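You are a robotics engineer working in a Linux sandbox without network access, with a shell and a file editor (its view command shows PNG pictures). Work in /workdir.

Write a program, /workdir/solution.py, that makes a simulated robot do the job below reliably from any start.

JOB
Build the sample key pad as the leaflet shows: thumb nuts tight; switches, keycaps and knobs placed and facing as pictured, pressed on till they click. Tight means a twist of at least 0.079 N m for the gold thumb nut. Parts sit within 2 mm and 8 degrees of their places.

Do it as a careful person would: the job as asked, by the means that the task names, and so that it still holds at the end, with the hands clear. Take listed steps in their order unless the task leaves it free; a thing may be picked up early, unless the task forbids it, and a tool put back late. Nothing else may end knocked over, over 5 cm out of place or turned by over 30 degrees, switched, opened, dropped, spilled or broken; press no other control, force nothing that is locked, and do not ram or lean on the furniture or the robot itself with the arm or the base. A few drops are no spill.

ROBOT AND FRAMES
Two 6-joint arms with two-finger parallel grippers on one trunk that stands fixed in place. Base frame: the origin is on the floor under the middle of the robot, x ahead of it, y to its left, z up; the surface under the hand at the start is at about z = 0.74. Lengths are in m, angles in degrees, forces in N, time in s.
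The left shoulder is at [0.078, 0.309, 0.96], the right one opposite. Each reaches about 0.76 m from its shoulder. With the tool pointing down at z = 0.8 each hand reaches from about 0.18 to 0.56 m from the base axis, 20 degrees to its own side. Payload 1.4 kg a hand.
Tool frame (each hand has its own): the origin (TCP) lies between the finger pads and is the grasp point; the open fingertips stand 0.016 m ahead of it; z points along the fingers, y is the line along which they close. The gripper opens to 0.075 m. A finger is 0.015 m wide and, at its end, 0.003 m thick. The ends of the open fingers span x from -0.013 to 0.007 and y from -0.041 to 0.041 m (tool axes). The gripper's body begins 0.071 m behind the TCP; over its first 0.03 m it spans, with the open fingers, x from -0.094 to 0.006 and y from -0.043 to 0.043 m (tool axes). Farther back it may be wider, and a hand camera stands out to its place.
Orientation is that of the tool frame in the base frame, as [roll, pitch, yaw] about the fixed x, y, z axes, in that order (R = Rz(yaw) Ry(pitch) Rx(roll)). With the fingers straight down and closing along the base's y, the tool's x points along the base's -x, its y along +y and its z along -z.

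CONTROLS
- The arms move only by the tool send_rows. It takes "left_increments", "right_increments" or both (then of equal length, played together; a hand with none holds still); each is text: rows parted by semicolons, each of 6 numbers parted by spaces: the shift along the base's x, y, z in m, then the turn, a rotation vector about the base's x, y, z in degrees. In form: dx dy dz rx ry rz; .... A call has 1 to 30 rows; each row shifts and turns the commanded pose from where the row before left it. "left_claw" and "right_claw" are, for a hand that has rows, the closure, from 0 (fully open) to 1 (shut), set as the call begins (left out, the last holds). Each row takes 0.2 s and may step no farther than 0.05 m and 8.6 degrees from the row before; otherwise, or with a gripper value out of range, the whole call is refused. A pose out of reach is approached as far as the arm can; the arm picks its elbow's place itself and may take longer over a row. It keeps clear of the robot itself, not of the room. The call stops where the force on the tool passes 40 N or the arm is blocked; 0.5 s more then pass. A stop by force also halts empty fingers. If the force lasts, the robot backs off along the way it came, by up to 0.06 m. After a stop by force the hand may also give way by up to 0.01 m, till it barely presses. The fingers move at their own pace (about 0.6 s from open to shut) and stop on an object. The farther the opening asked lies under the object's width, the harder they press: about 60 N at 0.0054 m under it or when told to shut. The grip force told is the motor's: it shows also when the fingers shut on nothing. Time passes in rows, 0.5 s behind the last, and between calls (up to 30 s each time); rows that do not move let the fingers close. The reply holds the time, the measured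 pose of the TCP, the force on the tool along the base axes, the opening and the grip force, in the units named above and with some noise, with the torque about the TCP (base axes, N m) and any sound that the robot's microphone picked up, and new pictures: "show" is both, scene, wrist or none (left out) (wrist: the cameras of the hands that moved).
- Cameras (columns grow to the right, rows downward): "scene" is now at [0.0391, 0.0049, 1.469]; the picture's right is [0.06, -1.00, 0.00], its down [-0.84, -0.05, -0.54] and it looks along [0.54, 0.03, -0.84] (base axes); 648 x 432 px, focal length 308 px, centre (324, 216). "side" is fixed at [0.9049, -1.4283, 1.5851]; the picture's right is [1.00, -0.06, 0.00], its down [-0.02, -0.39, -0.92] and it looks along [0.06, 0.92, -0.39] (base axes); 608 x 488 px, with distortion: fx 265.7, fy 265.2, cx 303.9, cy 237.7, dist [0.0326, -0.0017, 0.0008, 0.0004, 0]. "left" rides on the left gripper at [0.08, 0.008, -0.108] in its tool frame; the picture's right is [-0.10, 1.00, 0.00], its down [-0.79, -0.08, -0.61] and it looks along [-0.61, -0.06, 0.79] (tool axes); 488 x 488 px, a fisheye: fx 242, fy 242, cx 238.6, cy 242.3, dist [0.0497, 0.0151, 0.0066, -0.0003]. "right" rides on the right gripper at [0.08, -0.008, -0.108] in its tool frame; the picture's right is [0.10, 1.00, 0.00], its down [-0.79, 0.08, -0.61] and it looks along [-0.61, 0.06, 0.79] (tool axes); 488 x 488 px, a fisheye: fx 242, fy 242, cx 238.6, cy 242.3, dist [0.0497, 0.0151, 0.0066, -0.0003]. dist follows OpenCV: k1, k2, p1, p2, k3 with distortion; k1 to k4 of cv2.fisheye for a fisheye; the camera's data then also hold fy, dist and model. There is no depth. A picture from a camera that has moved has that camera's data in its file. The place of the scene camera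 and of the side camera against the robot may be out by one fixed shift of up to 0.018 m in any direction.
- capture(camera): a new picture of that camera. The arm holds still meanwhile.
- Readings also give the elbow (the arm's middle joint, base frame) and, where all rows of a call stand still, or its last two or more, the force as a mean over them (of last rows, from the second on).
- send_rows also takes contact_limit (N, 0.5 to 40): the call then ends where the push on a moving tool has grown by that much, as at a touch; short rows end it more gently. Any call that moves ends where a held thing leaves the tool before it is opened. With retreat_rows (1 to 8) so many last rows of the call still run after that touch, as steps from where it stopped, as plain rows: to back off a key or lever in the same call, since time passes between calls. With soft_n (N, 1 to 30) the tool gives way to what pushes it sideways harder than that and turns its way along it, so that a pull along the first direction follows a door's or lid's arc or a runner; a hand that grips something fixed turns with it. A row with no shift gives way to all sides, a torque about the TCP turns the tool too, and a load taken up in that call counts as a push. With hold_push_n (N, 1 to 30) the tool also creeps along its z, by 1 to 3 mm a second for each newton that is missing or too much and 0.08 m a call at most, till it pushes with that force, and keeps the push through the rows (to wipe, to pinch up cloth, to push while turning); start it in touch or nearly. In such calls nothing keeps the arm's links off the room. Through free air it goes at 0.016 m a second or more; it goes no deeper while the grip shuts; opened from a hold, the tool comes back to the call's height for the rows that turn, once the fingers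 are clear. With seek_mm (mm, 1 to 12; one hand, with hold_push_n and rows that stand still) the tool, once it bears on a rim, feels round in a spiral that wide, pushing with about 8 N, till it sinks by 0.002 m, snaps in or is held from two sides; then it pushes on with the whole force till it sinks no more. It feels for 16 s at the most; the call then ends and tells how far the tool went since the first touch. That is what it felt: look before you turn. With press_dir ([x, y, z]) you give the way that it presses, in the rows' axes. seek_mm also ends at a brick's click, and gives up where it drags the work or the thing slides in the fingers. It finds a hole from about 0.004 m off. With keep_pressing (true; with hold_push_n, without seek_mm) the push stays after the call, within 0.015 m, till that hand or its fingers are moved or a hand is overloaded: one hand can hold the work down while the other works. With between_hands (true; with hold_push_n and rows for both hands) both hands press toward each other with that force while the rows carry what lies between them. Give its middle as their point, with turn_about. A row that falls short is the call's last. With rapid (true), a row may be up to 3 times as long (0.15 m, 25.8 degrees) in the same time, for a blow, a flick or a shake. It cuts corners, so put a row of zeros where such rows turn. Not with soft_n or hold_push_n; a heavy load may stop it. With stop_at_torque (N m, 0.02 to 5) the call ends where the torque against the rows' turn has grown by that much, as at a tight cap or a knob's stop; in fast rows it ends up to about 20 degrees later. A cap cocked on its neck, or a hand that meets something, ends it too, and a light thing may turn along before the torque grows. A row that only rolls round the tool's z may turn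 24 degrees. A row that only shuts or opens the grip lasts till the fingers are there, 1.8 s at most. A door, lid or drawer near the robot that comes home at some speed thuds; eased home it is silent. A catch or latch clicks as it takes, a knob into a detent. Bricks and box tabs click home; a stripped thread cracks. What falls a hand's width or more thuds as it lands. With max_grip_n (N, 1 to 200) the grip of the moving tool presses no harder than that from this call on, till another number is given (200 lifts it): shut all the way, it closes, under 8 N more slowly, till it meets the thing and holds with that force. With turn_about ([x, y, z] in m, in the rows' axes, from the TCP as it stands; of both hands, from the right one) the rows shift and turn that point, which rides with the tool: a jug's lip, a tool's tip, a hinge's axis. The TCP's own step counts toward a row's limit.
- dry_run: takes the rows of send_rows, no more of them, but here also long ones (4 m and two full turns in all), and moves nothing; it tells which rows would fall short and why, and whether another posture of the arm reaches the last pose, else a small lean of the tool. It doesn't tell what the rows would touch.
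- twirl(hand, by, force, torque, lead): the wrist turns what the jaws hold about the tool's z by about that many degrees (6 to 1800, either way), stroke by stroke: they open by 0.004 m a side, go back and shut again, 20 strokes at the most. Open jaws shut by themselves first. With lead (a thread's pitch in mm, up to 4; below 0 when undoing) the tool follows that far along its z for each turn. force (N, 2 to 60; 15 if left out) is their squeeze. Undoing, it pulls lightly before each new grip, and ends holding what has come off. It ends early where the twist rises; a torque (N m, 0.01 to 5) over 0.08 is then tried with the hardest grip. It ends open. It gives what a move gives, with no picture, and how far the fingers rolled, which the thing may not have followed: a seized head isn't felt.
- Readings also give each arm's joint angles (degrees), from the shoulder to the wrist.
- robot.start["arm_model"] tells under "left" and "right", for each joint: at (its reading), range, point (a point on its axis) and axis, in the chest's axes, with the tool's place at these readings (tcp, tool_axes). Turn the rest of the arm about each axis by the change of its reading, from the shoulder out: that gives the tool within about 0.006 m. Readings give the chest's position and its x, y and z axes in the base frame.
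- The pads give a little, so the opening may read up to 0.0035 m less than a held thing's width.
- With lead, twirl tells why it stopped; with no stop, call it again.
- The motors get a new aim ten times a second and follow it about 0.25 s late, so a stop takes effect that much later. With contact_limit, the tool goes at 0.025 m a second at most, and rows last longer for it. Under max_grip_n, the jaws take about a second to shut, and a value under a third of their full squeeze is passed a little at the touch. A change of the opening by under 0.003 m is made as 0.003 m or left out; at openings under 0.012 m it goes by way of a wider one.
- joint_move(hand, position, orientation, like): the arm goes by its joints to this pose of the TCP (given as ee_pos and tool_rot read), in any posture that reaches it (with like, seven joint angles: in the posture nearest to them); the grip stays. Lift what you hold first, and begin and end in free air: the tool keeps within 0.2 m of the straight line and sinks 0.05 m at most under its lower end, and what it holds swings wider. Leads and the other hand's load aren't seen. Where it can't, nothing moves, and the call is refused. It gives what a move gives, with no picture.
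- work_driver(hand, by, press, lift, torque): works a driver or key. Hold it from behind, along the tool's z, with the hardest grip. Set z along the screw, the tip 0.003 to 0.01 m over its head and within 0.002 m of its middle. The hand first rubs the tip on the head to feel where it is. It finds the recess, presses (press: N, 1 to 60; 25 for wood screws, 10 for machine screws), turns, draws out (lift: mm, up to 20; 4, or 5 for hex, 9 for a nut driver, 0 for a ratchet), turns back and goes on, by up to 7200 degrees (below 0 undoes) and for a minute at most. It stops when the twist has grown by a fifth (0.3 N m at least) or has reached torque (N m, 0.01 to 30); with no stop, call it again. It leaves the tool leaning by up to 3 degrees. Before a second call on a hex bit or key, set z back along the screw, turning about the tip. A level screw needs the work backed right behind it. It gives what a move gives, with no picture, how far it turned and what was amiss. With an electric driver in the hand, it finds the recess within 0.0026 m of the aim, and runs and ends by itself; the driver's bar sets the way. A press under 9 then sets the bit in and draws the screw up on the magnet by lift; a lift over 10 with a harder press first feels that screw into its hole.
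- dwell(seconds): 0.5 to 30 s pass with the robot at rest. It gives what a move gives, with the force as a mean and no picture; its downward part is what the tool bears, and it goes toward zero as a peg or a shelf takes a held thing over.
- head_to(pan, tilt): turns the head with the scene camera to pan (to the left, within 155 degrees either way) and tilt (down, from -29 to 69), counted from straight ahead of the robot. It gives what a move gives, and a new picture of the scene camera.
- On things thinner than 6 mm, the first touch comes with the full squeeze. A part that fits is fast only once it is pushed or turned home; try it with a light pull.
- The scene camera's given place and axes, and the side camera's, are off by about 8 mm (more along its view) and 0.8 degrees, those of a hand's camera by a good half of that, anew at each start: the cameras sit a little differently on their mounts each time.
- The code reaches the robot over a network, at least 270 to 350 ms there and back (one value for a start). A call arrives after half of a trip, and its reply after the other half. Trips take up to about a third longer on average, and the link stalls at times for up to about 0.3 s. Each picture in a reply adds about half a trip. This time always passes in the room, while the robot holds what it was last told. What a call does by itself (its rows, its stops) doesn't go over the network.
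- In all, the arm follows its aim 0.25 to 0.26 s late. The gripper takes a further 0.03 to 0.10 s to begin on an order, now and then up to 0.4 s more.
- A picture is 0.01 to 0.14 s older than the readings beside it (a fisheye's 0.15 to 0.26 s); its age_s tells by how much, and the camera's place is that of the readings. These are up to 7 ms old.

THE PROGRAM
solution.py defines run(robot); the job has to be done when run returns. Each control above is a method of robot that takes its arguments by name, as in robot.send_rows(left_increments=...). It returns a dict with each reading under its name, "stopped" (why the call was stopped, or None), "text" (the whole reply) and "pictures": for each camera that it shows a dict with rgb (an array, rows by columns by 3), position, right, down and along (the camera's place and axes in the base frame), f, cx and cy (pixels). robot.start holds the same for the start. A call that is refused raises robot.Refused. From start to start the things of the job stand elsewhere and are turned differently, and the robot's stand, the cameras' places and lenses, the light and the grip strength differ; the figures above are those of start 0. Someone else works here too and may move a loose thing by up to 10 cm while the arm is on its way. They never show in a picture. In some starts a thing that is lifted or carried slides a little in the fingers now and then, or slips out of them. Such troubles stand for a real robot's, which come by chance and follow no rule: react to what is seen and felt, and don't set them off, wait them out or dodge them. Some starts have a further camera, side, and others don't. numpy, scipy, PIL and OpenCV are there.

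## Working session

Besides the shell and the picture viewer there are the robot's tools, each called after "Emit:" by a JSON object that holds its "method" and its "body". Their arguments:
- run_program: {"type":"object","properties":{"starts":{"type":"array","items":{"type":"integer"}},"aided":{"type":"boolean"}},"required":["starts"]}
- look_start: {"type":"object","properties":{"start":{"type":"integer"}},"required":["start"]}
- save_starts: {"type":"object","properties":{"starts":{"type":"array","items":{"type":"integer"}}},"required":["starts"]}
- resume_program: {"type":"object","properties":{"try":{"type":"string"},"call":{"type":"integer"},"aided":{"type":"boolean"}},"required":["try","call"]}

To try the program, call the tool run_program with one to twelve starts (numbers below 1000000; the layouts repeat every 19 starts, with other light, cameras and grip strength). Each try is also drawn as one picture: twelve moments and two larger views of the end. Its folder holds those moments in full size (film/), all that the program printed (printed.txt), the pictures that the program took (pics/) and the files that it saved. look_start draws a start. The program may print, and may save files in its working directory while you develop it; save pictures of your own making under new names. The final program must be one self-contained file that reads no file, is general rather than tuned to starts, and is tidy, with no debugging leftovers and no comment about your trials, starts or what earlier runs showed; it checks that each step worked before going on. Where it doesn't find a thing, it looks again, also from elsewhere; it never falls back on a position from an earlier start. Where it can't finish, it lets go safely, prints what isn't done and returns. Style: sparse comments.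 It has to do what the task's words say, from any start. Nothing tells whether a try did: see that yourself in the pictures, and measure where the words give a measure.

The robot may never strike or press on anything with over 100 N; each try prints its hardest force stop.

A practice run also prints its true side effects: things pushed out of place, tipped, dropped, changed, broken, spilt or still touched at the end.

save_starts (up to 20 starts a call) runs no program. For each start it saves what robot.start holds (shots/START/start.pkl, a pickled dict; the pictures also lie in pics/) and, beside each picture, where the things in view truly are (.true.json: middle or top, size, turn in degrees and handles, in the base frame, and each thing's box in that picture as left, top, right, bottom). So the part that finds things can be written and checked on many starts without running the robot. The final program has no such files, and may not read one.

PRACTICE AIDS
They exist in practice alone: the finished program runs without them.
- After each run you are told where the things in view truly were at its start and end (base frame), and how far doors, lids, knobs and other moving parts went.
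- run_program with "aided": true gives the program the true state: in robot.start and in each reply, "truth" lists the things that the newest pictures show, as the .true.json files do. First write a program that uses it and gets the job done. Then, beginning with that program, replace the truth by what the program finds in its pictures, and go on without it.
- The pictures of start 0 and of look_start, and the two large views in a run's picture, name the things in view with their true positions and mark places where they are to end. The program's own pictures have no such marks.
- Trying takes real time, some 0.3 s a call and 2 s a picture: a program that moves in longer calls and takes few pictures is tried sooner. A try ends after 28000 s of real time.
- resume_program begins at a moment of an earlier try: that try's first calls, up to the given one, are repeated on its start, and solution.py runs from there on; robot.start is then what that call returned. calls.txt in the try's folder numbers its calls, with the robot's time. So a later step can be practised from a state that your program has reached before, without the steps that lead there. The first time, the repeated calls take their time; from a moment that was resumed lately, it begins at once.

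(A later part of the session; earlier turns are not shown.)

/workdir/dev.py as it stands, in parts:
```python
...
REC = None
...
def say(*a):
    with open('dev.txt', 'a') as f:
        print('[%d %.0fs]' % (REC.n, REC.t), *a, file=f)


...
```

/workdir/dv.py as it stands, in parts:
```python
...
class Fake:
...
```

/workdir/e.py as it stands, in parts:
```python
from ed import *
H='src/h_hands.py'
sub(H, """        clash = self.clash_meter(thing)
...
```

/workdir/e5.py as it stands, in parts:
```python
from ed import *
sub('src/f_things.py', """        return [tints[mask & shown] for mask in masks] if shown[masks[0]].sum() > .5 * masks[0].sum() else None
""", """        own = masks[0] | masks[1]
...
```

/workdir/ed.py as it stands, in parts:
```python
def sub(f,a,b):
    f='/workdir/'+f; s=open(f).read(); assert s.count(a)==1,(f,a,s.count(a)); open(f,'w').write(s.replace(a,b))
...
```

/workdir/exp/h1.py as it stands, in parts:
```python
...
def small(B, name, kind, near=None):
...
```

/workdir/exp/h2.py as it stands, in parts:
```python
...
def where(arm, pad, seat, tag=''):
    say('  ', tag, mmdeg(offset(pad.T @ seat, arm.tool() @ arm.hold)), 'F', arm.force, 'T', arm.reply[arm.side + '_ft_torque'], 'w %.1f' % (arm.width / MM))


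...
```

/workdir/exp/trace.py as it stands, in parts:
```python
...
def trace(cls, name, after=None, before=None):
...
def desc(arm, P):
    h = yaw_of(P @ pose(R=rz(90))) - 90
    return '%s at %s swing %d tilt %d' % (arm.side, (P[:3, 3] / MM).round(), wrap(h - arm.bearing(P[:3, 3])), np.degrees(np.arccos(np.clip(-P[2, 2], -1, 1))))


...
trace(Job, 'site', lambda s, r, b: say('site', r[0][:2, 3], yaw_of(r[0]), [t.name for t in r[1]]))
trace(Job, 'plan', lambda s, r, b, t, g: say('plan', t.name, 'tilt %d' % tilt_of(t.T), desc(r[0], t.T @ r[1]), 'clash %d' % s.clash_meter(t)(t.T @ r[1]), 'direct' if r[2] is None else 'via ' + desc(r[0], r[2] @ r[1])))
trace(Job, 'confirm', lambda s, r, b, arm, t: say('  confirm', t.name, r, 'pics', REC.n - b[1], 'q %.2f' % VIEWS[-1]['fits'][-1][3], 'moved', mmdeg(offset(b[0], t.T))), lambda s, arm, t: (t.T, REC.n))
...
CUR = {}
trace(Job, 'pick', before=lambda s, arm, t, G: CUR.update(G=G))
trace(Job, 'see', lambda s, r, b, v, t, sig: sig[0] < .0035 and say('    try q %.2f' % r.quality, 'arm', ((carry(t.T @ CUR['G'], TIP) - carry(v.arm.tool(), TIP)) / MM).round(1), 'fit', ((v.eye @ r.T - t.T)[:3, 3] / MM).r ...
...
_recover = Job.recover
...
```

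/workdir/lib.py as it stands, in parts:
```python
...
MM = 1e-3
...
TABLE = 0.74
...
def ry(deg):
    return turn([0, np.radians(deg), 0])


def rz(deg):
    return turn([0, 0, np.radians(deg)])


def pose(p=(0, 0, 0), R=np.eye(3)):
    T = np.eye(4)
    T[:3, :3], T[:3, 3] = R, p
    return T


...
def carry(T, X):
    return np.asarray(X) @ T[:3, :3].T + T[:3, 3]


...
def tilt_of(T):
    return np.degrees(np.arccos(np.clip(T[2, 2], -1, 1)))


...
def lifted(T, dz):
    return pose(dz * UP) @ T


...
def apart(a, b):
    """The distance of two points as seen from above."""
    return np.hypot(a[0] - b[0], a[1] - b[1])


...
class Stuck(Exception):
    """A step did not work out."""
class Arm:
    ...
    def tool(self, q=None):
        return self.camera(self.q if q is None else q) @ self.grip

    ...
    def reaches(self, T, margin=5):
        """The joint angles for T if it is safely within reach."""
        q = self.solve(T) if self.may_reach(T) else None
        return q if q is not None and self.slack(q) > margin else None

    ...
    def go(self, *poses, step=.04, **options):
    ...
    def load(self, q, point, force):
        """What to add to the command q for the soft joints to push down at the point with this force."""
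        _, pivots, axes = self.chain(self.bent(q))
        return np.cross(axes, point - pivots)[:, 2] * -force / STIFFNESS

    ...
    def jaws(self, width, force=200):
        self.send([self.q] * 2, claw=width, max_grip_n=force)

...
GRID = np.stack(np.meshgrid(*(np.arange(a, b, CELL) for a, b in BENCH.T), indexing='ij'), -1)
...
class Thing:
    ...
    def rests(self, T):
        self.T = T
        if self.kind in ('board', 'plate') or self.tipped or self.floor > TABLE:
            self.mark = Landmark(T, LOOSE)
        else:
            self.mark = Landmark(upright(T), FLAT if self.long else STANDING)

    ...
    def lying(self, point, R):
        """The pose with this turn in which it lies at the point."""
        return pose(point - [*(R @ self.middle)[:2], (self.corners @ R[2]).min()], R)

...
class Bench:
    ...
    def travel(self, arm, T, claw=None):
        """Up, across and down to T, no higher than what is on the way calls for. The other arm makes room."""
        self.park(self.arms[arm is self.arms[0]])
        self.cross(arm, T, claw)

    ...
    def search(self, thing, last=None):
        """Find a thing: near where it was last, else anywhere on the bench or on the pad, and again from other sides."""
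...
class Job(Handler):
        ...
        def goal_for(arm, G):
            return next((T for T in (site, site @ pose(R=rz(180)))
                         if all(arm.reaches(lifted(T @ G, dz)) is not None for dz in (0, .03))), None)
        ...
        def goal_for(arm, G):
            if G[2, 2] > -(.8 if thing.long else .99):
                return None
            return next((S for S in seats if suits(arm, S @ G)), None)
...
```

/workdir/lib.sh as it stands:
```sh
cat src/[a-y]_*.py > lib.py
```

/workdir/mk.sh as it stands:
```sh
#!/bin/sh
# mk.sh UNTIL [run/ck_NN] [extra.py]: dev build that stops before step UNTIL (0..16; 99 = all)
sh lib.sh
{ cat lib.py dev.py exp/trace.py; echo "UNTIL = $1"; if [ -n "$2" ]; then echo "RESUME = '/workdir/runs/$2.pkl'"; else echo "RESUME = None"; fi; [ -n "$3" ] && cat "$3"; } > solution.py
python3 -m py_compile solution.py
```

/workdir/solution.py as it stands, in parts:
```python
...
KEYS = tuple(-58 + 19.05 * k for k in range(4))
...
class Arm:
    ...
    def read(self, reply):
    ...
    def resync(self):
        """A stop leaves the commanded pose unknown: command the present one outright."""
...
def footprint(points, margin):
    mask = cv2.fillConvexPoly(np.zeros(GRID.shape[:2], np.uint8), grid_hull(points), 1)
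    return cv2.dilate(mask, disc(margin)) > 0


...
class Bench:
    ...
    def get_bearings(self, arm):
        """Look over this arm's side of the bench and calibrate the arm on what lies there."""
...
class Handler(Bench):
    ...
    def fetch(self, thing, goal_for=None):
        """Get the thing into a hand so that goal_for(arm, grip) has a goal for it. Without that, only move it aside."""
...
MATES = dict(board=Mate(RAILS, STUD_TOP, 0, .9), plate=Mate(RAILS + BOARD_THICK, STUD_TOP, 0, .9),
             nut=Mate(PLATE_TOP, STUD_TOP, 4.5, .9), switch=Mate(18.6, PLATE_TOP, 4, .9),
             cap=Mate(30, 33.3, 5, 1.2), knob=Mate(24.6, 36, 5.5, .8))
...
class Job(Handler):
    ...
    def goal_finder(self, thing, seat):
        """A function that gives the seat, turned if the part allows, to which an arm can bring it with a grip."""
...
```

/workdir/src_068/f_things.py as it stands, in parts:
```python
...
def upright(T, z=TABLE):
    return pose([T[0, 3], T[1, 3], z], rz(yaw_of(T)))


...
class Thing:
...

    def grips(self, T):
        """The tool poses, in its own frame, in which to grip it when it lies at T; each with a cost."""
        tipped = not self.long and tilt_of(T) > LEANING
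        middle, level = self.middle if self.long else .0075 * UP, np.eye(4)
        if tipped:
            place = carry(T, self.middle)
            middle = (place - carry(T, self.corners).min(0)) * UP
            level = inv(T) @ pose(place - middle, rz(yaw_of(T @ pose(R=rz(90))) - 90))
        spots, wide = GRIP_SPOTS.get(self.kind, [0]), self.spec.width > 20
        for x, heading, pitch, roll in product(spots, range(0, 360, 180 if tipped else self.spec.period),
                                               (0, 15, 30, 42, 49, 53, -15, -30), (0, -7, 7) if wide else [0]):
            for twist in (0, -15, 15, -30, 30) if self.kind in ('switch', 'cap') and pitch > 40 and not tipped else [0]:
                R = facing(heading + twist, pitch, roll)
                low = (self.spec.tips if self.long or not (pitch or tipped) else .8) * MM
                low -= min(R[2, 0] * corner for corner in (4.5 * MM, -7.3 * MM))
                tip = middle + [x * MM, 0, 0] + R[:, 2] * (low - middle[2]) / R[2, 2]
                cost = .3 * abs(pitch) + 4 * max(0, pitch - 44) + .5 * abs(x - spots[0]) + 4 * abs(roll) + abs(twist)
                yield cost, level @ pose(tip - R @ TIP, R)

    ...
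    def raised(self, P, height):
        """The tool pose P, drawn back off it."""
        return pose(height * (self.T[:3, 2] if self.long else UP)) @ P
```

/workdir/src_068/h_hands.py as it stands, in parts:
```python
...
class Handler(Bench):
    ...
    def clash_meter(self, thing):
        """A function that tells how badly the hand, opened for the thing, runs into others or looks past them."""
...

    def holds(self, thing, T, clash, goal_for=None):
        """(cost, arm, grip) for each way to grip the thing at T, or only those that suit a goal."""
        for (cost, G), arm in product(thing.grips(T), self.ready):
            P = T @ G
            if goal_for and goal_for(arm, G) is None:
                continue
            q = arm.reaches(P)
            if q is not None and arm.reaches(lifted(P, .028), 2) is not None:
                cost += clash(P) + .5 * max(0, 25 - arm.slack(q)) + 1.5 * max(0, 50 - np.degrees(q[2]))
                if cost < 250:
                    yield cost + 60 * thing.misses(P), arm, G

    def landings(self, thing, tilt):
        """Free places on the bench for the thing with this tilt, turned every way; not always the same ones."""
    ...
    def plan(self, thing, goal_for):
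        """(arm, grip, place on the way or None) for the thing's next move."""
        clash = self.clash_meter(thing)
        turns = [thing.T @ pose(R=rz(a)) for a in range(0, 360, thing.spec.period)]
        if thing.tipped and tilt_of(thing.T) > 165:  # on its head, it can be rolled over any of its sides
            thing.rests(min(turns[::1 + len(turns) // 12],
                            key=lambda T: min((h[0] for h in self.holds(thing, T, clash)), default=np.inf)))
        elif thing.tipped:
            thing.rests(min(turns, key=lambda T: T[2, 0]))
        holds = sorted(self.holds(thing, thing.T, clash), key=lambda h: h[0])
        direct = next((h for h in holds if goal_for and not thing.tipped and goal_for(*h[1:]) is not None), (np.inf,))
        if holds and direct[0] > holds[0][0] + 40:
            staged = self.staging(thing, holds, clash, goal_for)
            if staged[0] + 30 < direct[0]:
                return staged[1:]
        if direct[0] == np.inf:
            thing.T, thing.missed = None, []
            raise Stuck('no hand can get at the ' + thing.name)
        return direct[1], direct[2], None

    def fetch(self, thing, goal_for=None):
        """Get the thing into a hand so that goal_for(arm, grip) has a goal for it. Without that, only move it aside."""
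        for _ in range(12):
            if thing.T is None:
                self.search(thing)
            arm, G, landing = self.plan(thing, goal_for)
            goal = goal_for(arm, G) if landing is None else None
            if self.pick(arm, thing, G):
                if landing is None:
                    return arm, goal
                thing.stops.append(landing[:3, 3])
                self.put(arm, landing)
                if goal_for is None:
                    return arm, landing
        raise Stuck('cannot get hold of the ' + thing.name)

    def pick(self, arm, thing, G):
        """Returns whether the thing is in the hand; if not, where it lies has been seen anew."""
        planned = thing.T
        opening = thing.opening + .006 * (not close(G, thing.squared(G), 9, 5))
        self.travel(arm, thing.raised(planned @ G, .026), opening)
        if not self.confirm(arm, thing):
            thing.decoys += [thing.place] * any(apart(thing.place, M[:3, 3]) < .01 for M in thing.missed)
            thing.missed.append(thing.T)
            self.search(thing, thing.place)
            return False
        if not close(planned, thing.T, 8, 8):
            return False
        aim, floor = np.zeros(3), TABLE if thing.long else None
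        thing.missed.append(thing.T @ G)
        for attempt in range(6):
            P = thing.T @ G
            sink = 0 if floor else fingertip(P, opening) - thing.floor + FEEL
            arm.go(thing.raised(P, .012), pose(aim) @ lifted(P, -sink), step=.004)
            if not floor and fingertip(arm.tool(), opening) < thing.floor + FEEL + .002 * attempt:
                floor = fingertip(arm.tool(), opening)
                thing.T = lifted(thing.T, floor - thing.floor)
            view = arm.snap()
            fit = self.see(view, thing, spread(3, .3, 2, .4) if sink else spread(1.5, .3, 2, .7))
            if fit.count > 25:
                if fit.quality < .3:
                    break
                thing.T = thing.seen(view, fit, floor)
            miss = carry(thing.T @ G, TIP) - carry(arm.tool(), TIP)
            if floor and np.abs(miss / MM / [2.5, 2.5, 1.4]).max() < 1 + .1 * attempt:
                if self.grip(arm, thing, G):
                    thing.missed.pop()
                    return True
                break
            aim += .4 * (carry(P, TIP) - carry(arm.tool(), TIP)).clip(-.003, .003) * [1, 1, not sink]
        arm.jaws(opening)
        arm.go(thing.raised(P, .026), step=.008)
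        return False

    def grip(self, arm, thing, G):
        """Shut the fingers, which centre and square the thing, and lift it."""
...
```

View /workdir/v/a.png

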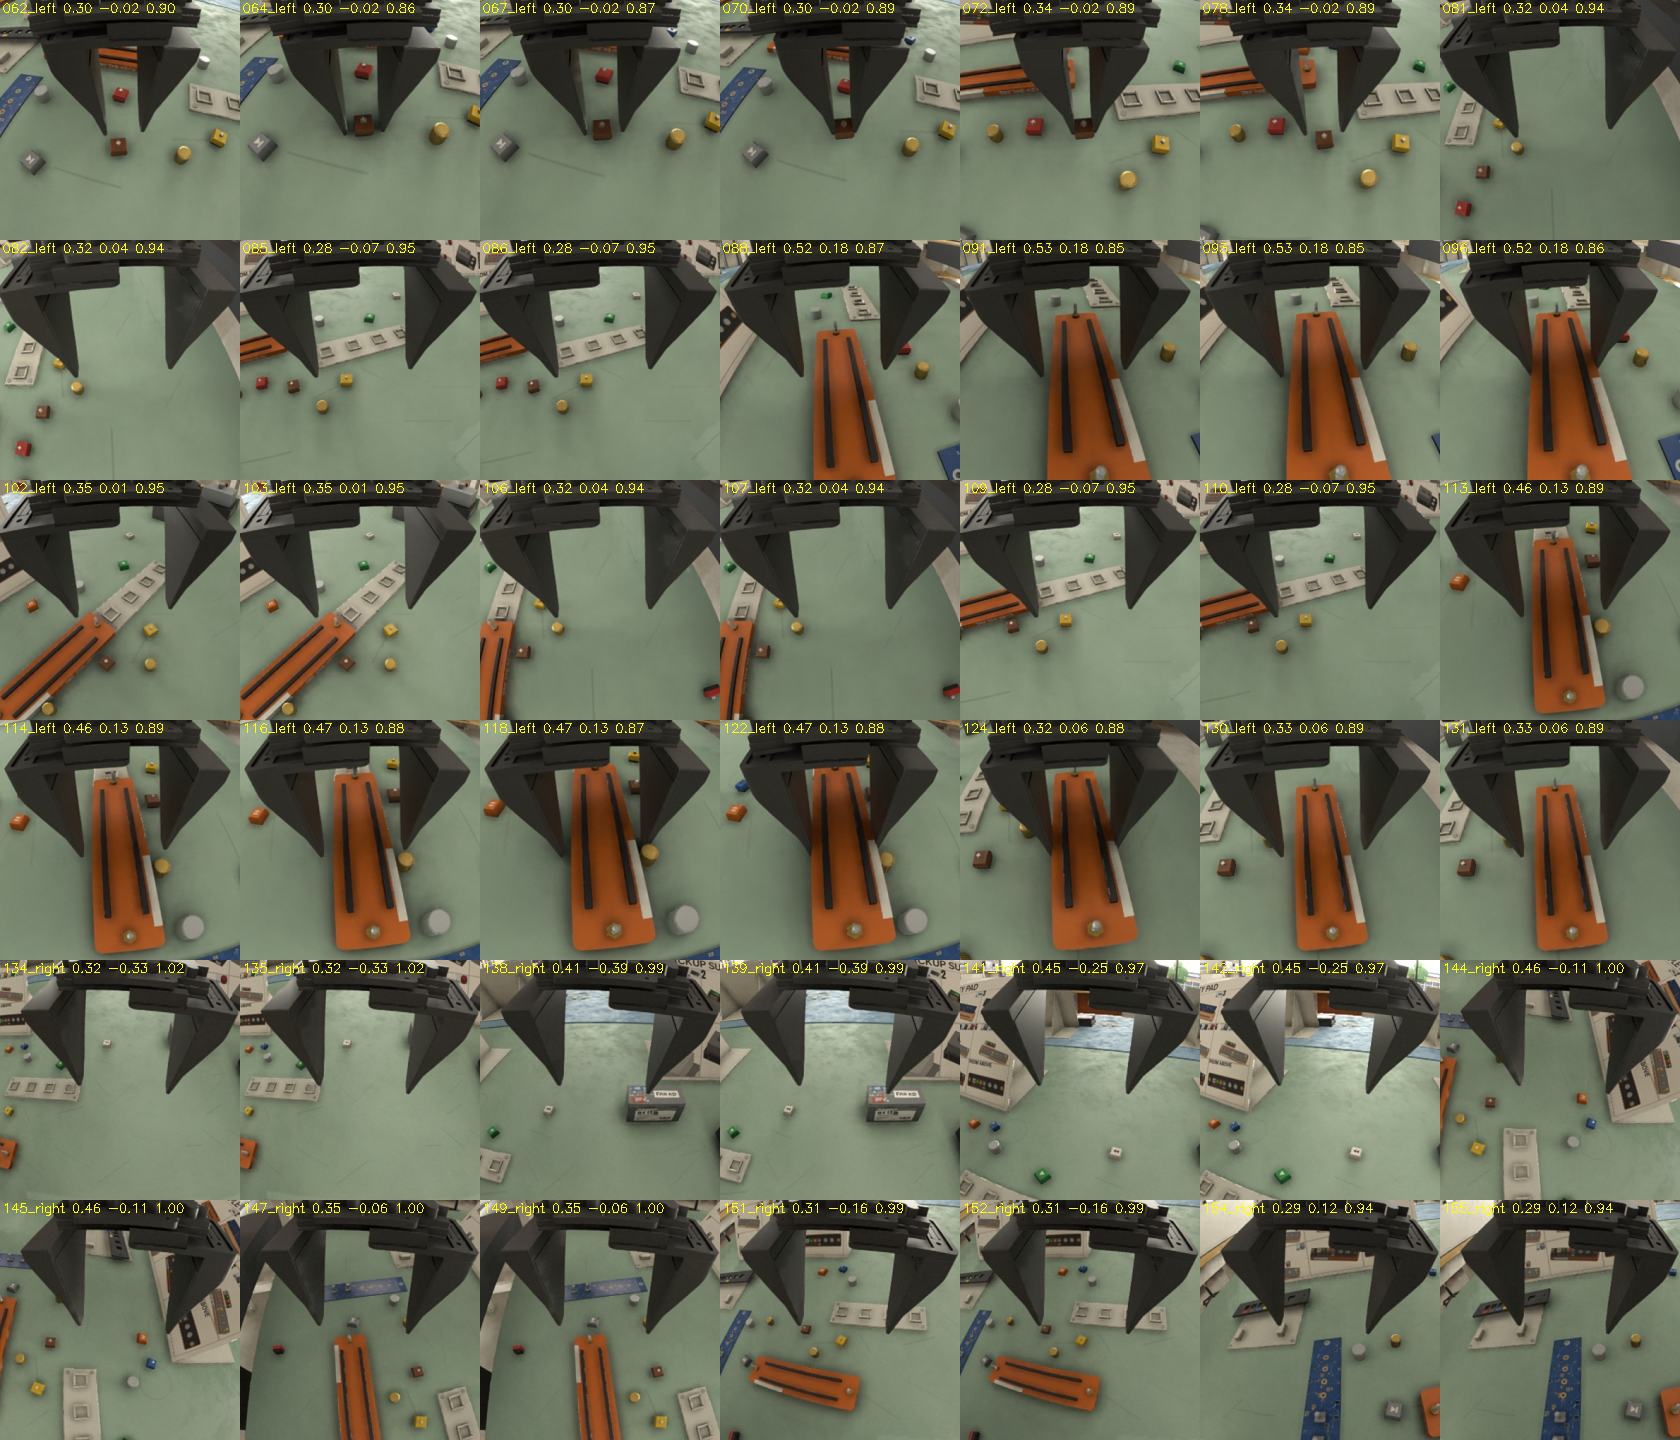

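```bash
cd /workdir; cat dev.py; ls -t exp | head; cat exp/$(ls -t exp | grep -i pull | head -1); cat src/a_geo.py | sed -n 1,95p; awk '$1>78 && $1<112' runs/068_start275/calls.txt | awk '{printf "%s:%s:%s ",$1,$2,substr($4,1,4)}'; ls shots | tr '\n' ' ' | tail -c 300
```

```text
# ================================================================ DEV ONLY
import pickle, resource, os, time, traceback
np.set_printoptions(precision=2, suppress=True, linewidth=170)


class Rec:
    def __init__(self, robot):
        self.robot, self.start, self.Refused, self.n, self.log, self.truth = robot, robot.start, robot.Refused, 0, [], robot.start.get('truth')
        self.t = 0

    def __getattr__(self, name):
        if name.startswith('__'):

        def call(**kw):
            self.n += 1
            r = getattr(self.robot, name)(**kw)
            self.t = r.get('time_s', self.t)
            if r.get('truth'):
                self.truth = r['truth']
            self.log.append((self.n, name, kw, {k: v for k, v in r.items() if k != 'pictures'}))
            extra = [l for l in r.get('text', '').split('\n') if l and not l.startswith(('stops so far', 'left_', 'right_', 'time_s', 'chest', 'head pan', 'left joints', 'right joints'))]
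            if extra and name != 'capture':
                say('   >>', name, ' | '.join(extra)[:300])
            return r
        return call


REC = None
VIEWS = []


def say(*a):
    with open('dev.txt', 'a') as f:
        print('[%d %.0fs]' % (REC.n, REC.t), *a, file=f)


_snap = Arm.snap


def snap(self):
    v = _snap(self)
    v.n, v.fits = REC.n, []
    VIEWS.append(dict(n=REC.n, side=self.side, q=v.q, width=self.width, grip=self.grip.copy(), cal=self.cal.copy(), fits=v.fits))
    return v


Arm.snap = snap
_locate = View.locate


def locate(self, shape, T, sigma, blockers, *a, **k):
    f = _locate(self, shape, T, sigma, blockers, *a, **k)
    name = next((n for n, s in SHAPES.items() if s is shape), 'pad' if len(shape.solids) > 9 else None)
    if name and hasattr(self, 'fits'):
        self.fits.append((name, T, f.T, f.quality, f.count))
    return f


View.locate = locate


_send = Arm.send
SENT = []


def send(self, commands, *a, **k):
    text = _send(self, commands, *a, **k)
    r = self.reply
    SENT.append((REC.n, self.side, self.command.copy(), self.q.copy(), np.r_[r[self.side + '_ft_force'], r[self.side + '_ft_torque']]))
    return text


Arm.send = send


class Pk(pickle.Pickler):
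    def persistent_id(self, o):
        if o is REC:
            return 'robot'
        for n, s in SHAPES.items():
            if o is s:
                return 'shape:' + n
        if isinstance(o, type) and globals().get(o.__name__) is o:
            return 'class:' + o.__name__


class Un(pickle.Unpickler):
    def persistent_load(self, k):
        return REC if k == 'robot' else SHAPES[k[6:]] if k.startswith('shape:') else globals()[k[6:]]


def checkpoint(job, name):
    with open('ck_%s.pkl' % name, 'wb') as f:
        Pk(f).dump((REC.n, job))
    say('checkpoint', name)


def restore(path):
    REC.n, job = Un(open(path, 'rb')).load()
    job.__dict__.setdefault('home', job.base.T)
    for k, v in dict(flaws=[], buttons={}, snapped=0, misjudged=0).items():
        job.__dict__.setdefault(k, v)
    job.misjudged = 0
    for a in job.arms:
        a.__dict__.setdefault('clicks', 0)
    for t in job.long + job.small:
        for k, v in Thing(t.kind, t.colour).__dict__.items():
            if k not in t.__dict__ or k == 'spec':
                setattr(t, k, v)
    return job


def dev_run(robot, main):
    global REC
    REC = Rec(robot)
    t0 = time.time()
    try:
        main(REC)
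    except BaseException:
        say(traceback.format_exc())
        print(traceback.format_exc()[-600:])
    finally:
        print('calls', REC.n, 'pictures', len(VIEWS), 'sim', REC.t, 'MB', resource.getrusage(resource.RUSAGE_SELF).ru_maxrss // 1024, 'cpu', round(time.process_time()), 'real', round(time.time() - t0))
        start = {k: v for k, v in robot.start.items()}
        pickle.dump((start, REC.log, VIEWS), open('log.pkl', 'wb'))
        pickle.dump(SENT, open('sent.pkl', 'wb'))
pull.py
slip.py
scramble.py
trace.py
shove.py
tw.py
pitch.py
x1.py
tq.py
x.py

import numpy as np
D = np.array([-0.0001, -0.002, -0.0267])
def show(tag, r):
    t = [(x['name'], x['centre'], x['tilt']) for x in r.get('truth') or [] if 'keycap' in x['name'] or 'pad base' in x['name']]
    print(tag, r.get('left_ee_pos'), r.get('left_ft_force'), r.get('left_width'), [l for l in r.get('text', '').splitlines() if 'heard' in l], t)
def rows(d, n):
    return ';'.join(['%.4f %.4f %.4f 0 0 0' % tuple(np.array(d) / n)] * n + ['0 0 0 0 0 0'] * 2)
def run(robot):
    show('start', robot.start)
    r = robot.send_rows(left_increments='0 0 0 0 0 0;0 0 0 0 0 0;0 0 0 0 0 0', left_claw=.6); show('open', r)
    goal = np.array(r['left_ee_pos']) + D + [0, 0, .001]
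    for k in range(3):
        r = robot.send_rows(left_increments=rows((goal - r['left_ee_pos']) * (1 if k == 0 else .8), 6), show='wrist' if k == 2 else 'none'); show('down', r)
    print('goal', goal)
    r = robot.send_rows(left_increments='0 0 0 0 0 0', left_claw=1, max_grip_n=200); show('shut', r)
    for k in range(5):
        r = robot.send_rows(left_increments=rows([0, 0, .008], 4), show='wrist'); show('pull', r)
from collections import namedtuple
from functools import lru_cache
from itertools import islice, product

import cv2
import numpy as np
from scipy.spatial.transform import Rotation

MM = 1e-3
UP = np.array([0., 0., 1.])
TABLE = 0.74


def turn(w):
    t = np.sqrt(np.dot(w, w))
    if t < 1e-12:
        return np.eye(3)
    K = np.array([[0, -w[2], w[1]], [w[2], 0, -w[0]], [-w[1], w[0], 0]]) / t
    return np.eye(3) + np.sin(t) * K + (1 - np.cos(t)) * K @ K


def rotvec(R):
    return Rotation.from_matrix(R).as_rotvec()


def rx(deg):
    return turn([np.radians(deg), 0, 0])


def ry(deg):
    return turn([0, np.radians(deg), 0])


def rz(deg):
    return turn([0, 0, np.radians(deg)])


def pose(p=(0, 0, 0), R=np.eye(3)):
    T = np.eye(4)
    T[:3, :3], T[:3, 3] = R, p
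    return T


def inv(T):
    return pose(-T[:3, :3].T @ T[:3, 3], T[:3, :3].T)


def carry(T, X):
    return np.asarray(X) @ T[:3, :3].T + T[:3, 3]


def nudge(T, d):
    """T moved by d = (shift, rotation vector) in its own axes."""
    return T @ pose(d[:3], turn(d[3:]))


def offset(A, B):
    """The d for which nudge(A, d) is B."""
    D = inv(A) @ B
    return np.r_[D[:3, 3], rotvec(D[:3, :3])]


def unit(v):
    v = np.asarray(v, float)
    return v / np.maximum(np.linalg.norm(v, axis=-1, keepdims=True), 1e-12)


def yaw_of(T):
    return np.degrees(np.arctan2(T[1, 0], T[0, 0]))


def tilt_of(T):
    return np.degrees(np.arccos(np.clip(T[2, 2], -1, 1)))


def wrap(degrees):
    return (degrees + 180) % 360 - 180


def lifted(T, dz):
    return pose(dz * UP) @ T


def close(A, B, mm, degrees):
    d = offset(A, B)
    return np.linalg.norm(d[:3]) < mm * MM and np.linalg.norm(d[3:]) < np.radians(degrees)


def apart(a, b):
    """The distance of two points as seen from above."""
    return np.hypot(a[0] - b[0], a[1] - b[1])
79:172.6:send 80:173.7:join 81:176.8:send 82:178.1:dwel 83:178.4:capt 84:178.9:capt 85:182.7:send 86:183.0:capt 87:183.5:capt 88:187.6:send 89:187.9:capt 90:188.6:capt 91:194.8:send 92:195.1:capt 93:195.7:capt 94:198.5:send 95:198.8:capt 96:201.1:send 97:201.5:capt 98:203.4:send 99:205.2:send 100:205.5:capt 101:208.9:send 102:209.3:capt 103:212.0:send 104:213.3:send 105:214.6:send 106:216.5:send 107:216.8:capt 108:217.3:capt 109:223.6:send 110:226.0:send 111:226.4:capt  1028 1029 1030 1031 1032 1033 1034 1035 1036 1037 1038 1039 1040 1041 1042 1043 1044 1045 1046 1047 1048 1049 1050 1051 1052 1053 1054 1055 1056 1057 1058 1059 1060 1061 1062 1063 1064 1065 1066 1067 1068 1069 1070 1071 1072 1073 1074 1075 1076 1077 1078 11 12 13 14 15 16 17 18 2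 261 3 4 5 6 7 8 9 
```

Emit:
{"method": "save_starts", "body": {"starts": [271,275]}}

```text
shots/271: start.pkl, pics/000_scene.true.json, pics/000_right.true.json, pics/000_left.true.json, pics/000_side.true.json
shots/275: start.pkl, pics/000_scene.true.json, pics/000_right.true.json, pics/000_left.true.json, pics/000_side.true.json
```

```bash
cd /workdir; export OMP_NUM_THREADS=1 OPENBLAS_NUM_THREADS=1
python3 - <<'E'
from ed import *
sub('src/f_things.py','''    def grips(self, T):
        """The tool poses, in its own frame, in which to grip it when it lies at T; each with a cost."""
''','''    def grips(self, T, rough=False):
        """The tool poses, in its own frame, in which to grip it when it lies at T; each with a cost.

        Rough ones come from every side, and leave open how it will sit in the fingers.
        """
''')
sub('src/f_things.py','''        for x, heading, pitch, roll in product(spots, range(0, 360, 180 if tipped else self.spec.period),
                                               (0, 15, 30, 42, 49, 53, -15, -30), (0, -7, 7) if wide else [0]):
            for twist in (0, -15, 15, -30, 30) if self.kind in ('switch', 'cap') and pitch > 40 and not tipped else [0]:
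''','''        headings = range(0, 360, 15 if rough else 180 if tipped else self.spec.period)
        twists = (0, -15, 15, -30, 30) if self.kind in ('switch', 'cap') and not (tipped or rough) else [0]
        for x, heading, pitch, roll in product(spots, headings, (0, 15, 30, 42, 49, 53, -15, -30),
                                               (0, -7, 7) if wide else [0]):
            for twist in twists if pitch > 40 else [0]:
''')
sub('src/h_hands.py','''    def holds(self, thing, T, clash, goal_for=None):
        """(cost, arm, grip) for each way to grip the thing at T, or only those that suit a goal."""
        for (cost, G), arm in product(thing.grips(T), self.ready):
''','''    def holds(self, thing, T, clash, goal_for=None, rough=False):
        """(cost, arm, grip) for each way to grip the thing at T, or only those that suit a goal."""
        for (cost, G), arm in product(thing.grips(T, rough), self.ready):
''')
sub('src/h_hands.py','''        """(arm, grip, place on the way or None) for the thing's next move."""
''','''        """(arm, grip, place on the way or None) for the thing's next move; None if there is no proper one."""
''')
sub('src/h_hands.py','''        if direct[0] == np.inf:
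            thing.T, thing.missed = None, []
            raise Stuck('no hand can get at the ' + thing.name)
        return direct[1], direct[2], None
''','''        return None if direct[0] == np.inf else (direct[1], direct[2], None)
''')
sub('src/h_hands.py','''        for _ in range(12):
            if thing.T is None:
                self.search(thing)
            arm, G, landing = self.plan(thing, goal_for)
            goal = goal_for(arm, G) if landing is None else None
            if self.pick(arm, thing, G):
''','''        for attempt in range(12):
            if thing.T is None:
                self.search(thing)
            move = self.plan(thing, goal_for)
            if move is None or attempt == 8 and not thing.long:
                self.dislodge(thing)
                continue
            arm, G, landing = move
            goal = goal_for(arm, G) if landing is None else None
            if self.pick(arm, thing, G, self.grip):
''')
sub('src/h_hands.py','''    def pick(self, arm, thing, G):
        """Returns whether the thing is in the hand; if not, where it lies has been seen anew."""
''','''    def dislodge(self, thing):
        """Pinch a small part any way that the hand fits, and leave it in the open."""
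        clash, foot = self.clash_meter(thing), thing.foot
        moves = []
        for cost, arm, G in sorted(self.holds(thing, thing.T, clash, rough=True), key=lambda h: h[0])[:10 * (not thing.long)]:
            for tight, T in self.landings(thing, 0):
                shift = upright(T) @ pose(-foot)
                P, far = shift @ thing.T @ G, apart(T[:3, 3], foot)
                if far > .04 and arm.reaches(P, 8) is not None and arm.reaches(lifted(P, .025)) is not None:
                    moves.append((cost + tight + clash(P) + 60 * far, arm, G, shift))
        if not moves:
            thing.T, thing.missed = None, []
            raise Stuck('no hand can get at the ' + thing.name)
        _, arm, G, shift = min(moves, key=lambda m: m[0])
        if self.pick(arm, thing, G, self.pinch):
            P = shift @ arm.tool()
            thing.T = None
            arm.go(lifted(arm.tool(), .022), step=.008)
            self.travel(arm, lifted(P, .018))
            arm.go(lifted(P, -.002), step=.004)
            arm.jaws(thing.opening + .006)
            arm.go(lifted(P, .026), step=.008)
            self.search(thing, carry(shift, foot))

    def pinch(self, arm, thing, G):
        arm.jaws(0, 15)
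        return arm.width > .006

    def pick(self, arm, thing, G, grip):
        """Returns whether the thing is in the hand; if not, where it lies has been seen anew."""
''')
sub('src/h_hands.py','''            arm.go(thing.raised(P, .012), pose(aim) @ lifted(P, -sink), step=.004)
''','''            narrow = thing.long and attempt > 1  # a finger may be standing on something beside it
            gap = (thing.spec.width + (8 if attempt < 4 else 4)) * MM if narrow else None
            arm.go(thing.raised(P, .012), pose(aim) @ lifted(P, -sink), step=.004, claw=gap)
''')
sub('src/h_hands.py','''            if floor and np.abs(miss / MM / [2.5, 2.5, 1.4]).max() < 1 + .1 * attempt:
                if self.grip(arm, thing, G):
''','''            leeway = .1 * attempt + (.4 * min(len(thing.missed), 6) if narrow and attempt > 3 else 0)
            if floor and np.abs(miss / MM / [2.5, 2.5, 1.4]).max() < 1 + leeway:
                if grip(arm, thing, G):
''')
E
sh lib.sh; cat exp/slip.py; cat t6.py | head -40
```

```text
SLIPS = {}


def fumble(job, arm, seat):
    if not SLIPS:
        rng = SLIPS['rng'] = np.random.default_rng(int(abs(job.base.T).sum() * 1e7) % 99991)
        SLIPS['at'] = {int(rng.integers(1, 5)), int(rng.integers(5, 9)), int(rng.integers(9, 15))}
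    k, rng, thing = 15 - len(job.steps), SLIPS['rng'], arm.held
    if k not in SLIPS['at']:
        return
    SLIPS['at'].remove(k)
    mate = MATES[thing.kind]
    d = rng.uniform([-.025, -.012, .014], [.025, .012, .035])
    job.travel(arm, pose(job.base.T[:3, :3] @ d) @ job.base.T @ seat @ pose([0, 0, (mate.rim - mate.home) * MM]) @ inv(arm.hold))
    arm.jaws(thing.opening)
    arm.go(lifted(arm.tool(), .02), step=.008)
    arm.jaws(0)
    arm.snap()
    say('DROPPED', thing.name, (d / MM).round(), true_of(thing))
    raise Stuck('fumbled')


trace(Job, 'entries', before=fumble)
trace(Job, 'thread', before=fumble)
from t5 import *
def desc(arm,P): 
    h=yaw_of(P@pose(R=rz(90)))-90; return '%s sw%d p%d'%(arm.side[0],wrap(h-arm.bearing(P[:3,3])),round(np.degrees(np.arccos(-P[2,2]))))
for k in map(int,sys.argv[1:]):
    D,J=bench(k); t0=time.time(); Ts,_=pickle.load(open('/tmp/st%d.pkl'%k,'rb'))
    used=[]
    for t in J.small:
        p=next(p for p in D.parts if p[0] in t.name and not any(p is u for u in used)); used.append(p)
        t.rests(p[2] if p[3]<3 else t.lying(p[2][:3,3],rz(yaw_of(p[2]))@ry(p[3]))); 
    J.map([v for v in map(D.view,D.survey) if k!=8 or v.arm.side=='left'])
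    J.ready=[J.arms[0]]; log=[]; slow=[0]
    def pick(arm,thing,G):
        P=thing.T@G; c=J.clash_meter(thing)(P); log.append('%s:%s%s'%(thing.name[:7] if thing.kind not in('nut','knob') else thing.kind,desc(arm,P),' C%d'%c if c>25 else ''))
        J.heights(); arm.held,arm.hold,thing.T=thing,inv(thing.squared(G)),None; return True
    def put(arm,T):
        t=arm.held; arm.held=None; rest=min(t.spec.rests,key=lambda r:abs(r-tilt_of(T))); log[-1]+='>(%.2f,%.2f)'%tuple(T[:2,3])
        t.rests(t.lying(carry(T,t.middle)*[1,1,0]+TABLE*UP,rz(yaw_of(T@pose(R=rz(90)))-90)@ry(rest)))
    def mount(arm,seat): arm.held=None
    def check(arm,thing,seat): return None
    J.pick,J.put,J.thread,J.screw_on,J.press_on,J.misfit=pick,put,mount,mount,mount,check
    J.look=lambda *a,**k:[]
    def prep():
        if len(J.ready)<2 and J.home is not None: J.ready.append(J.arms[1])
    for s in J.steps:
        t1=time.time()
        try: prep(); J.step(*s)
        except Stuck as e: log.append('!!! %s'%e)
        slow.append(time.time()-t1)
    print(k,'moves',len(log),'%.0fs max %.0fs'%(sum(slow),max(slow)),'; '.join(l for l in log if 'C' in l or '!!!' in l or "p50" in l or "yel" in l and k==8 or "blue" in l and k==15),flush=True)
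```

```bash
cd /workdir; export OMP_NUM_THREADS=1 OPENBLAS_NUM_THREADS=1
python3 - <<'E'
from ed import *
sub('src/h_hands.py','''        clash, foot = self.clash_meter(thing), thing.foot
        moves = []
        for cost, arm, G in sorted(self.holds(thing, thing.T, clash, rough=True), key=lambda h: h[0])[:10 * (not thing.long)]:
            for tight, T in self.landings(thing, 0):
                shift = upright(T) @ pose(-foot)
                P, far = shift @ thing.T @ G, apart(T[:3, 3], foot)
                if far > .04 and arm.reaches(P, 8) is not None and arm.reaches(lifted(P, .025)) is not None:
                    moves.append((cost + tight + clash(P) + 60 * far, arm, G, shift))
''','''        clash, foot, moves = self.clash_meter(thing), thing.foot, []
        holds = [] if thing.long else sorted(self.holds(thing, thing.T, clash, rough=True), key=lambda h: h[0])
        for (cost, arm, G), (tight, T) in product(holds[:10], self.landings(thing, 0)):
            shift = upright(T) @ pose(-foot)
            P, far = shift @ thing.T @ G, apart(T[:3, 3], foot)
            if far > .04 and arm.reaches(P, 8) is not None and arm.reaches(lifted(P, .025)) is not None:
                moves.append((cost + tight + clash(P) + 60 * far, arm, G, shift))
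''')
sub('exp/trace.py',"lambda s, r, b, t, g: say('plan', t.name,","lambda s, r, b, t, g: say('plan NONE', t.name, t.place, 'tilt %d' % tilt_of(t.T)) if r is None else say('plan', t.name,")
sub('exp/trace.py',"trace(Job, 'pick', before=lambda s, arm, t, G: CUR.update(G=G))","""trace(Job, 'pick', before=lambda s, arm, t, G, how: (CUR.update(G=G), how.__name__ == 'pinch' and say('  PINCH', desc(arm, t.T @ G), 'clash %d' % s.clash_meter(t)(t.T @ G))))
_pinch = Job.pinch
def pinch(s, arm, t, G):
    r = _pinch(s, arm, t, G); say('  pinched', r, 'w %.1f' % (arm.width / MM)); return r
Job.pinch = pinch""")
E
sh lib.sh; cat t5.py | head -30
cat > w2.py <<'E'
from dv import *
import time
st=pickle.load(open('shots/275/start.pkl','rb'))
J=Job(Fake(st)); J.ready=J.arms; J.tops=np.where(GRID[...,0]<.18,.13,0).astype(np.float32)
J.base.rests(pose([.337,-.03,TABLE],rz(-92)))
t=J.small[4]
for y in (.054,-.15,.3):
  for x in (.19,.2,.215,.23,.25,.28,.66,.7,.73):
    row=''
    for tilt,yaw in [(0,0),(0,45),(76,0),(76,45),(76,90),(76,135),(145,90)]:
        t.rests(t.lying(np.array([x,y,TABLE]),rz(yaw)@ry(tilt))); c=J.clash_meter(t)
        a=[min((h[0] for h in J.holds(t,t.T,c,rough=r)),default=999) for r in (False,True)]
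        row+=' %3d/%3d'%tuple(a)
    print(x,y,row,flush=True)
E
time python3 w2.py
```

```text
# offline: detection + map + planning on the survey dataset
from ds import *
import sys,time
def bench(k):
    D=DS(k); J=Job(Fake(D.R.start)); J.arms[:]=[D.R.arms['left'],D.R.arms['right']]
    for t,o in zip(J.long,D.B.long): t.rests(o.mark.T); t.T=o.mark.T
    J.recalibrate=lambda *a:None
    return D,J
if __name__=='__main__':
  ims=[]
  for k in map(int,sys.argv[2:]):
    D,J=bench(k); t0=time.time()
    L=[v for v in map(D.view,D.survey) if v.arm.side=='left'][:13]
    J.survey(L); t1=time.time(); n1=sum(t.T is not None for t in J.small)
    site,bl=J.site(); H=J.heights()
    Rv=[v for v in map(D.view,D.survey) if v.arm.side=='right']
    if k!=8: J.survey(Rv)
    bad=[(t.name,None if t.T is None else t.place) for t in J.small if t.T is None or not any(apart(p[2][:3,3],t.place)<.015 and p[0] in t.name for p in D.parts)]
    print(k,len(L),len(Rv),'left found',n1,'%.0fs %.0fs'%(t1-t0,time.time()-t1),'bad',bad,'site',site[:2,3],round(yaw_of(site)),[t.name for t in bl],flush=True)
    im=cv2.applyColorMap((np.sqrt(H/.08).clip(0,1)*255).astype(np.uint8),cv2.COLORMAP_VIRIDIS); cv2.polylines(im,[grid_hull(carry(site,J.base.corners))],True,(0,0,255)); im=np.ascontiguousarray(im[::-1,::-1][:,30:480]); cv2.putText(im,str(k),(5,20),0,.7,(0,0,0),2); ims.append(cv2.resize(im,None,fx=.75,fy=.75,interpolation=cv2.INTER_AREA))
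    pickle.dump(([t.T for t in J.long+J.small],J.tops),open('/tmp/st%d.pkl'%k,'wb'))
  pickle.dump(ims,open(sys.argv[1],'wb'))
0.19 0.054  999/999 999/999 999/999 999/999 999/999 999/999 999/999
0.2 0.054  999/999 999/999 999/999 999/999 999/999 999/999 999/999
0.215 0.054  166/136 151/136 999/136 999/136 999/136 999/136 999/181
0.23 0.054    9/  9   9/  9   9/  9   9/  9 999/  9   9/  9 999/  9
0.25 0.054    9/  4   4/  4   9/  4   4/  4 999/  4   4/  4 999/  4
0.28 0.054    0/  0   0/  0   4/  0   0/  0   0/  0   0/  0   0/  0
0.66 0.054   32/ 18  33/ 18  34/ 19  87/ 19 999/ 19  34/ 19 999/ 17
0.7 0.054   70/ 55  72/ 55  74/ 57 999/ 57 999/ 57  82/ 57 999/ 55
0.73 0.054  999/999 999/999 999/999 999/999 999/999 999/999 999/999
0.19 -0.15  999/999 999/999 999/999 999/999 999/999 999/999 999/999
0.2 -0.15  999/999 999/999 999/999 999/999 999/999 999/999 999/999
0.215 -0.15  205/175 190/175 999/175 999/175 999/175 999/175 999/175
0.23 -0.15    9/  9   9/  9   9/  9   9/  9 999/  9   9/  9 999/  9
0.25 -0.15    9/  4   4/  4   9/  4   4/  4 999/  4   4/  4 999/  4
0.28 -0.15    0/  0   0/  0   4/  0   0/  0   0/  0   0/  0   0/  0
0.66 -0.15   12/ 12  12/ 12  12/ 12  12/ 12 999/ 12 999/ 12 999/ 12
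0.7 -0.15   34/ 30  49/ 30  34/ 32  51/ 32 999/ 32 999/ 32 999/ 29
0.73 -0.15   60/ 56  81/ 56  62/ 57 999/ 57 999/ 57 999/ 57 999/ 55
0.19 0.3  999/999 999/999 999/999 999/999 999/999 999/999 999/999
0.2 0.3  999/999 999/999 999/999 999/999 999/999 999/999 999/999
0.215 0.3  999/999 999/999 999/999 999/999 999/999 999/999 999/999
0.23 0.3    9/  9   9/  9   9/  9   9/  9 999/  9   9/  9 999/  9
0.25 0.3    9/  4   4/  4   9/  4   4/  4 999/  4   4/  4 999/  4
0.28 0.3    0/  0   0/  0   4/  0   0/  0   0/  0   0/  0   0/  0
0.66 0.3   12/ 12  12/ 12  12/ 12  12/ 12 999/ 12  12/ 12 999/ 12
0.7 0.3   12/ 12  42/ 12  12/ 12  63/ 12 999/ 12  63/ 12 999/ 12
0.73 0.3   34/ 34  70/ 34  35/ 35 999/ 35 999/ 35 999/ 35 999/ 34
real	0m28.994s
user	0m28.781s
sys	0m0.136s
```

```bash
cd /workdir; cat > exp/fresh275.py <<'E'


def main(robot):
    REC.start = pickle.load(open('/workdir/shots/275/start.pkl', 'rb'))
    job = Job(robot)
    for arm in job.arms:
        arm.read(robot.dwell(seconds=.5))
        arm.resync()
    job.get_bearings(job.arms[0])
    job.home = job.base.T
    job.reserved = footprint(carry(job.base.T, job.base.corners), .02)
    job.get_bearings(job.arms[1])
    red = job.small[4]
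    seat = pose([KEYS[0] * MM, 0, MATES['switch'].home * MM])
    for _ in range(3):
        try:
            _recover(job)
            arm, seat2 = job.fetch(red, job.goal_finder(red, seat))
            say('GOT IT', arm.side)
            print('got it')
            break
        except Stuck:
            pass
E
sh mk.sh 99 "" exp/fresh275.py
```

```text
(no output)
```

Emit:
{"method": "resume_program", "body": {"try": "068_start275", "call": 108, "aided": true}}

```text
start 275: the program ran to its end; ended at 514 s after 150 calls; force stops 0; side effects: none; picture: runs/070_start275/film.png
truly, at the start (base frame, m): key pad base middle [0.53, 0.085, 0.755], turned -90.0 degrees; key pad board middle [0.372, 0.176, 0.75], turned -179.0 degrees; switch plate middle [0.568, 0.312, 0.758], turned -89.0 degrees; gold thumb nut middle [0.447, 0.075, 0.747], turned 5.0 degrees; plain silver knob middle [0.428, 0.129, 0.748], turned 152.0 degrees; gold thumb nut middle [0.391, -0.043, 0.747], turned 144.0 degrees; plain silver knob middle [0.559, -0.075, 0.748], turned 78.0 degrees; red key switch middle [0.453, 0.034, 0.748], turned 174.0 degrees; brown key switch middle [0.386, 0.019, 0.748], turned -71.0 degrees; yellow key switch middle [0.42, -0.083, 0.748], turned -109.0 degrees; white back keycap middle [0.603, -0.266, 0.745], turned -99.0 degrees; green play keycap middle [0.54, -0.169, 0.745], turned 146.0 degrees; orange pause keycap middle [0.593, 0.005, 0.745], turned -105.0 degrees; grey skip keycap middle [0.347, 0.094, 0.745], turned -108.0 degrees; leaflet middle [0.759, 0.158, 0.873], turned -94.0 degrees; corroded grey battery middle [0.61, -0.46, 0.766], turned -90.0 degrees
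truly, at the end (base frame, m): key pad base middle [0.338, -0.031, 0.755], turned -90.0 degrees; key pad board middle [0.372, 0.176, 0.75], turned -179.0 degrees; switch plate middle [0.568, 0.312, 0.758], turned -89.0 degrees; gold thumb nut middle [0.44, 0.077, 0.747], turned 6.0 degrees; plain silver knob middle [0.428, 0.129, 0.748], turned 152.0 degrees; gold thumb nut middle [0.391, -0.043, 0.747], turned 144.0 degrees; plain silver knob middle [0.559, -0.075, 0.748], turned 78.0 degrees; red key switch middle [0.215, 0.054, 0.748], turned 94.0 degrees; brown key switch middle [0.433, -0.012, 0.748], turned -89.0 degrees; blue key switch middle [0.6, -0.045, 0.748], turned -117.0 degrees; yellow key switch middle [0.42, -0.083, 0.748], turned -109.0 degrees; white back keycap middle [0.603, -0.266, 0.745], turned -99.0 degrees; green play keycap middle [0.54, -0.169, 0.745], turned 146.0 degrees; orange pause keycap middle [0.593, 0.005, 0.745], turned -105.0 degrees; grey skip keycap middle [0.347, 0.094, 0.745], turned -108.0 degrees; battery cover middle [0.495, -0.665, 0.82], turned -90.0 degrees
calls 150 pictures 96 sim 513.0 MB 174 cpu 68 real 292
```

```bash
cd /workdir; cut -c1-220 runs/070_start275/dev.txt
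```

```text
[49 307s] bearings left [ 0.12  0.79  0.01  5.78 -0.65 -2.72] missing ['white cap', 'red switch'] sightings 66
[86 396s] bearings right [ 0.38 -0.16  1.08  1.72 -2.07  1.9 ] missing ['red switch'] sightings 128
[86 396s]   SEARCH red switch
[108 441s]   found red switch [0.19 0.06 0.75] tilt 88 [([0.215, 0.054, 0.748], 94.0, 90)]
[108 441s] plan NONE red switch [0.19 0.06 0.75] tilt 88
[108 441s]   STUCK no hand can get at the red switch
[108 441s]   SEARCH red switch
[129 477s]   found red switch [0.19 0.06 0.75] tilt 91 [([0.215, 0.054, 0.748], 94.0, 90)]
[129 477s] plan NONE red switch [0.19 0.06 0.75] tilt 91
[129 477s]   STUCK no hand can get at the red switch
[129 477s]   SEARCH red switch
[150 513s]   found red switch [0.19 0.06 0.75] tilt 90 [([0.215, 0.054, 0.748], 94.0, 90)]
[150 513s] plan NONE red switch [0.19 0.06 0.75] tilt 90
[150 513s]   STUCK no hand can get at the red switch
```

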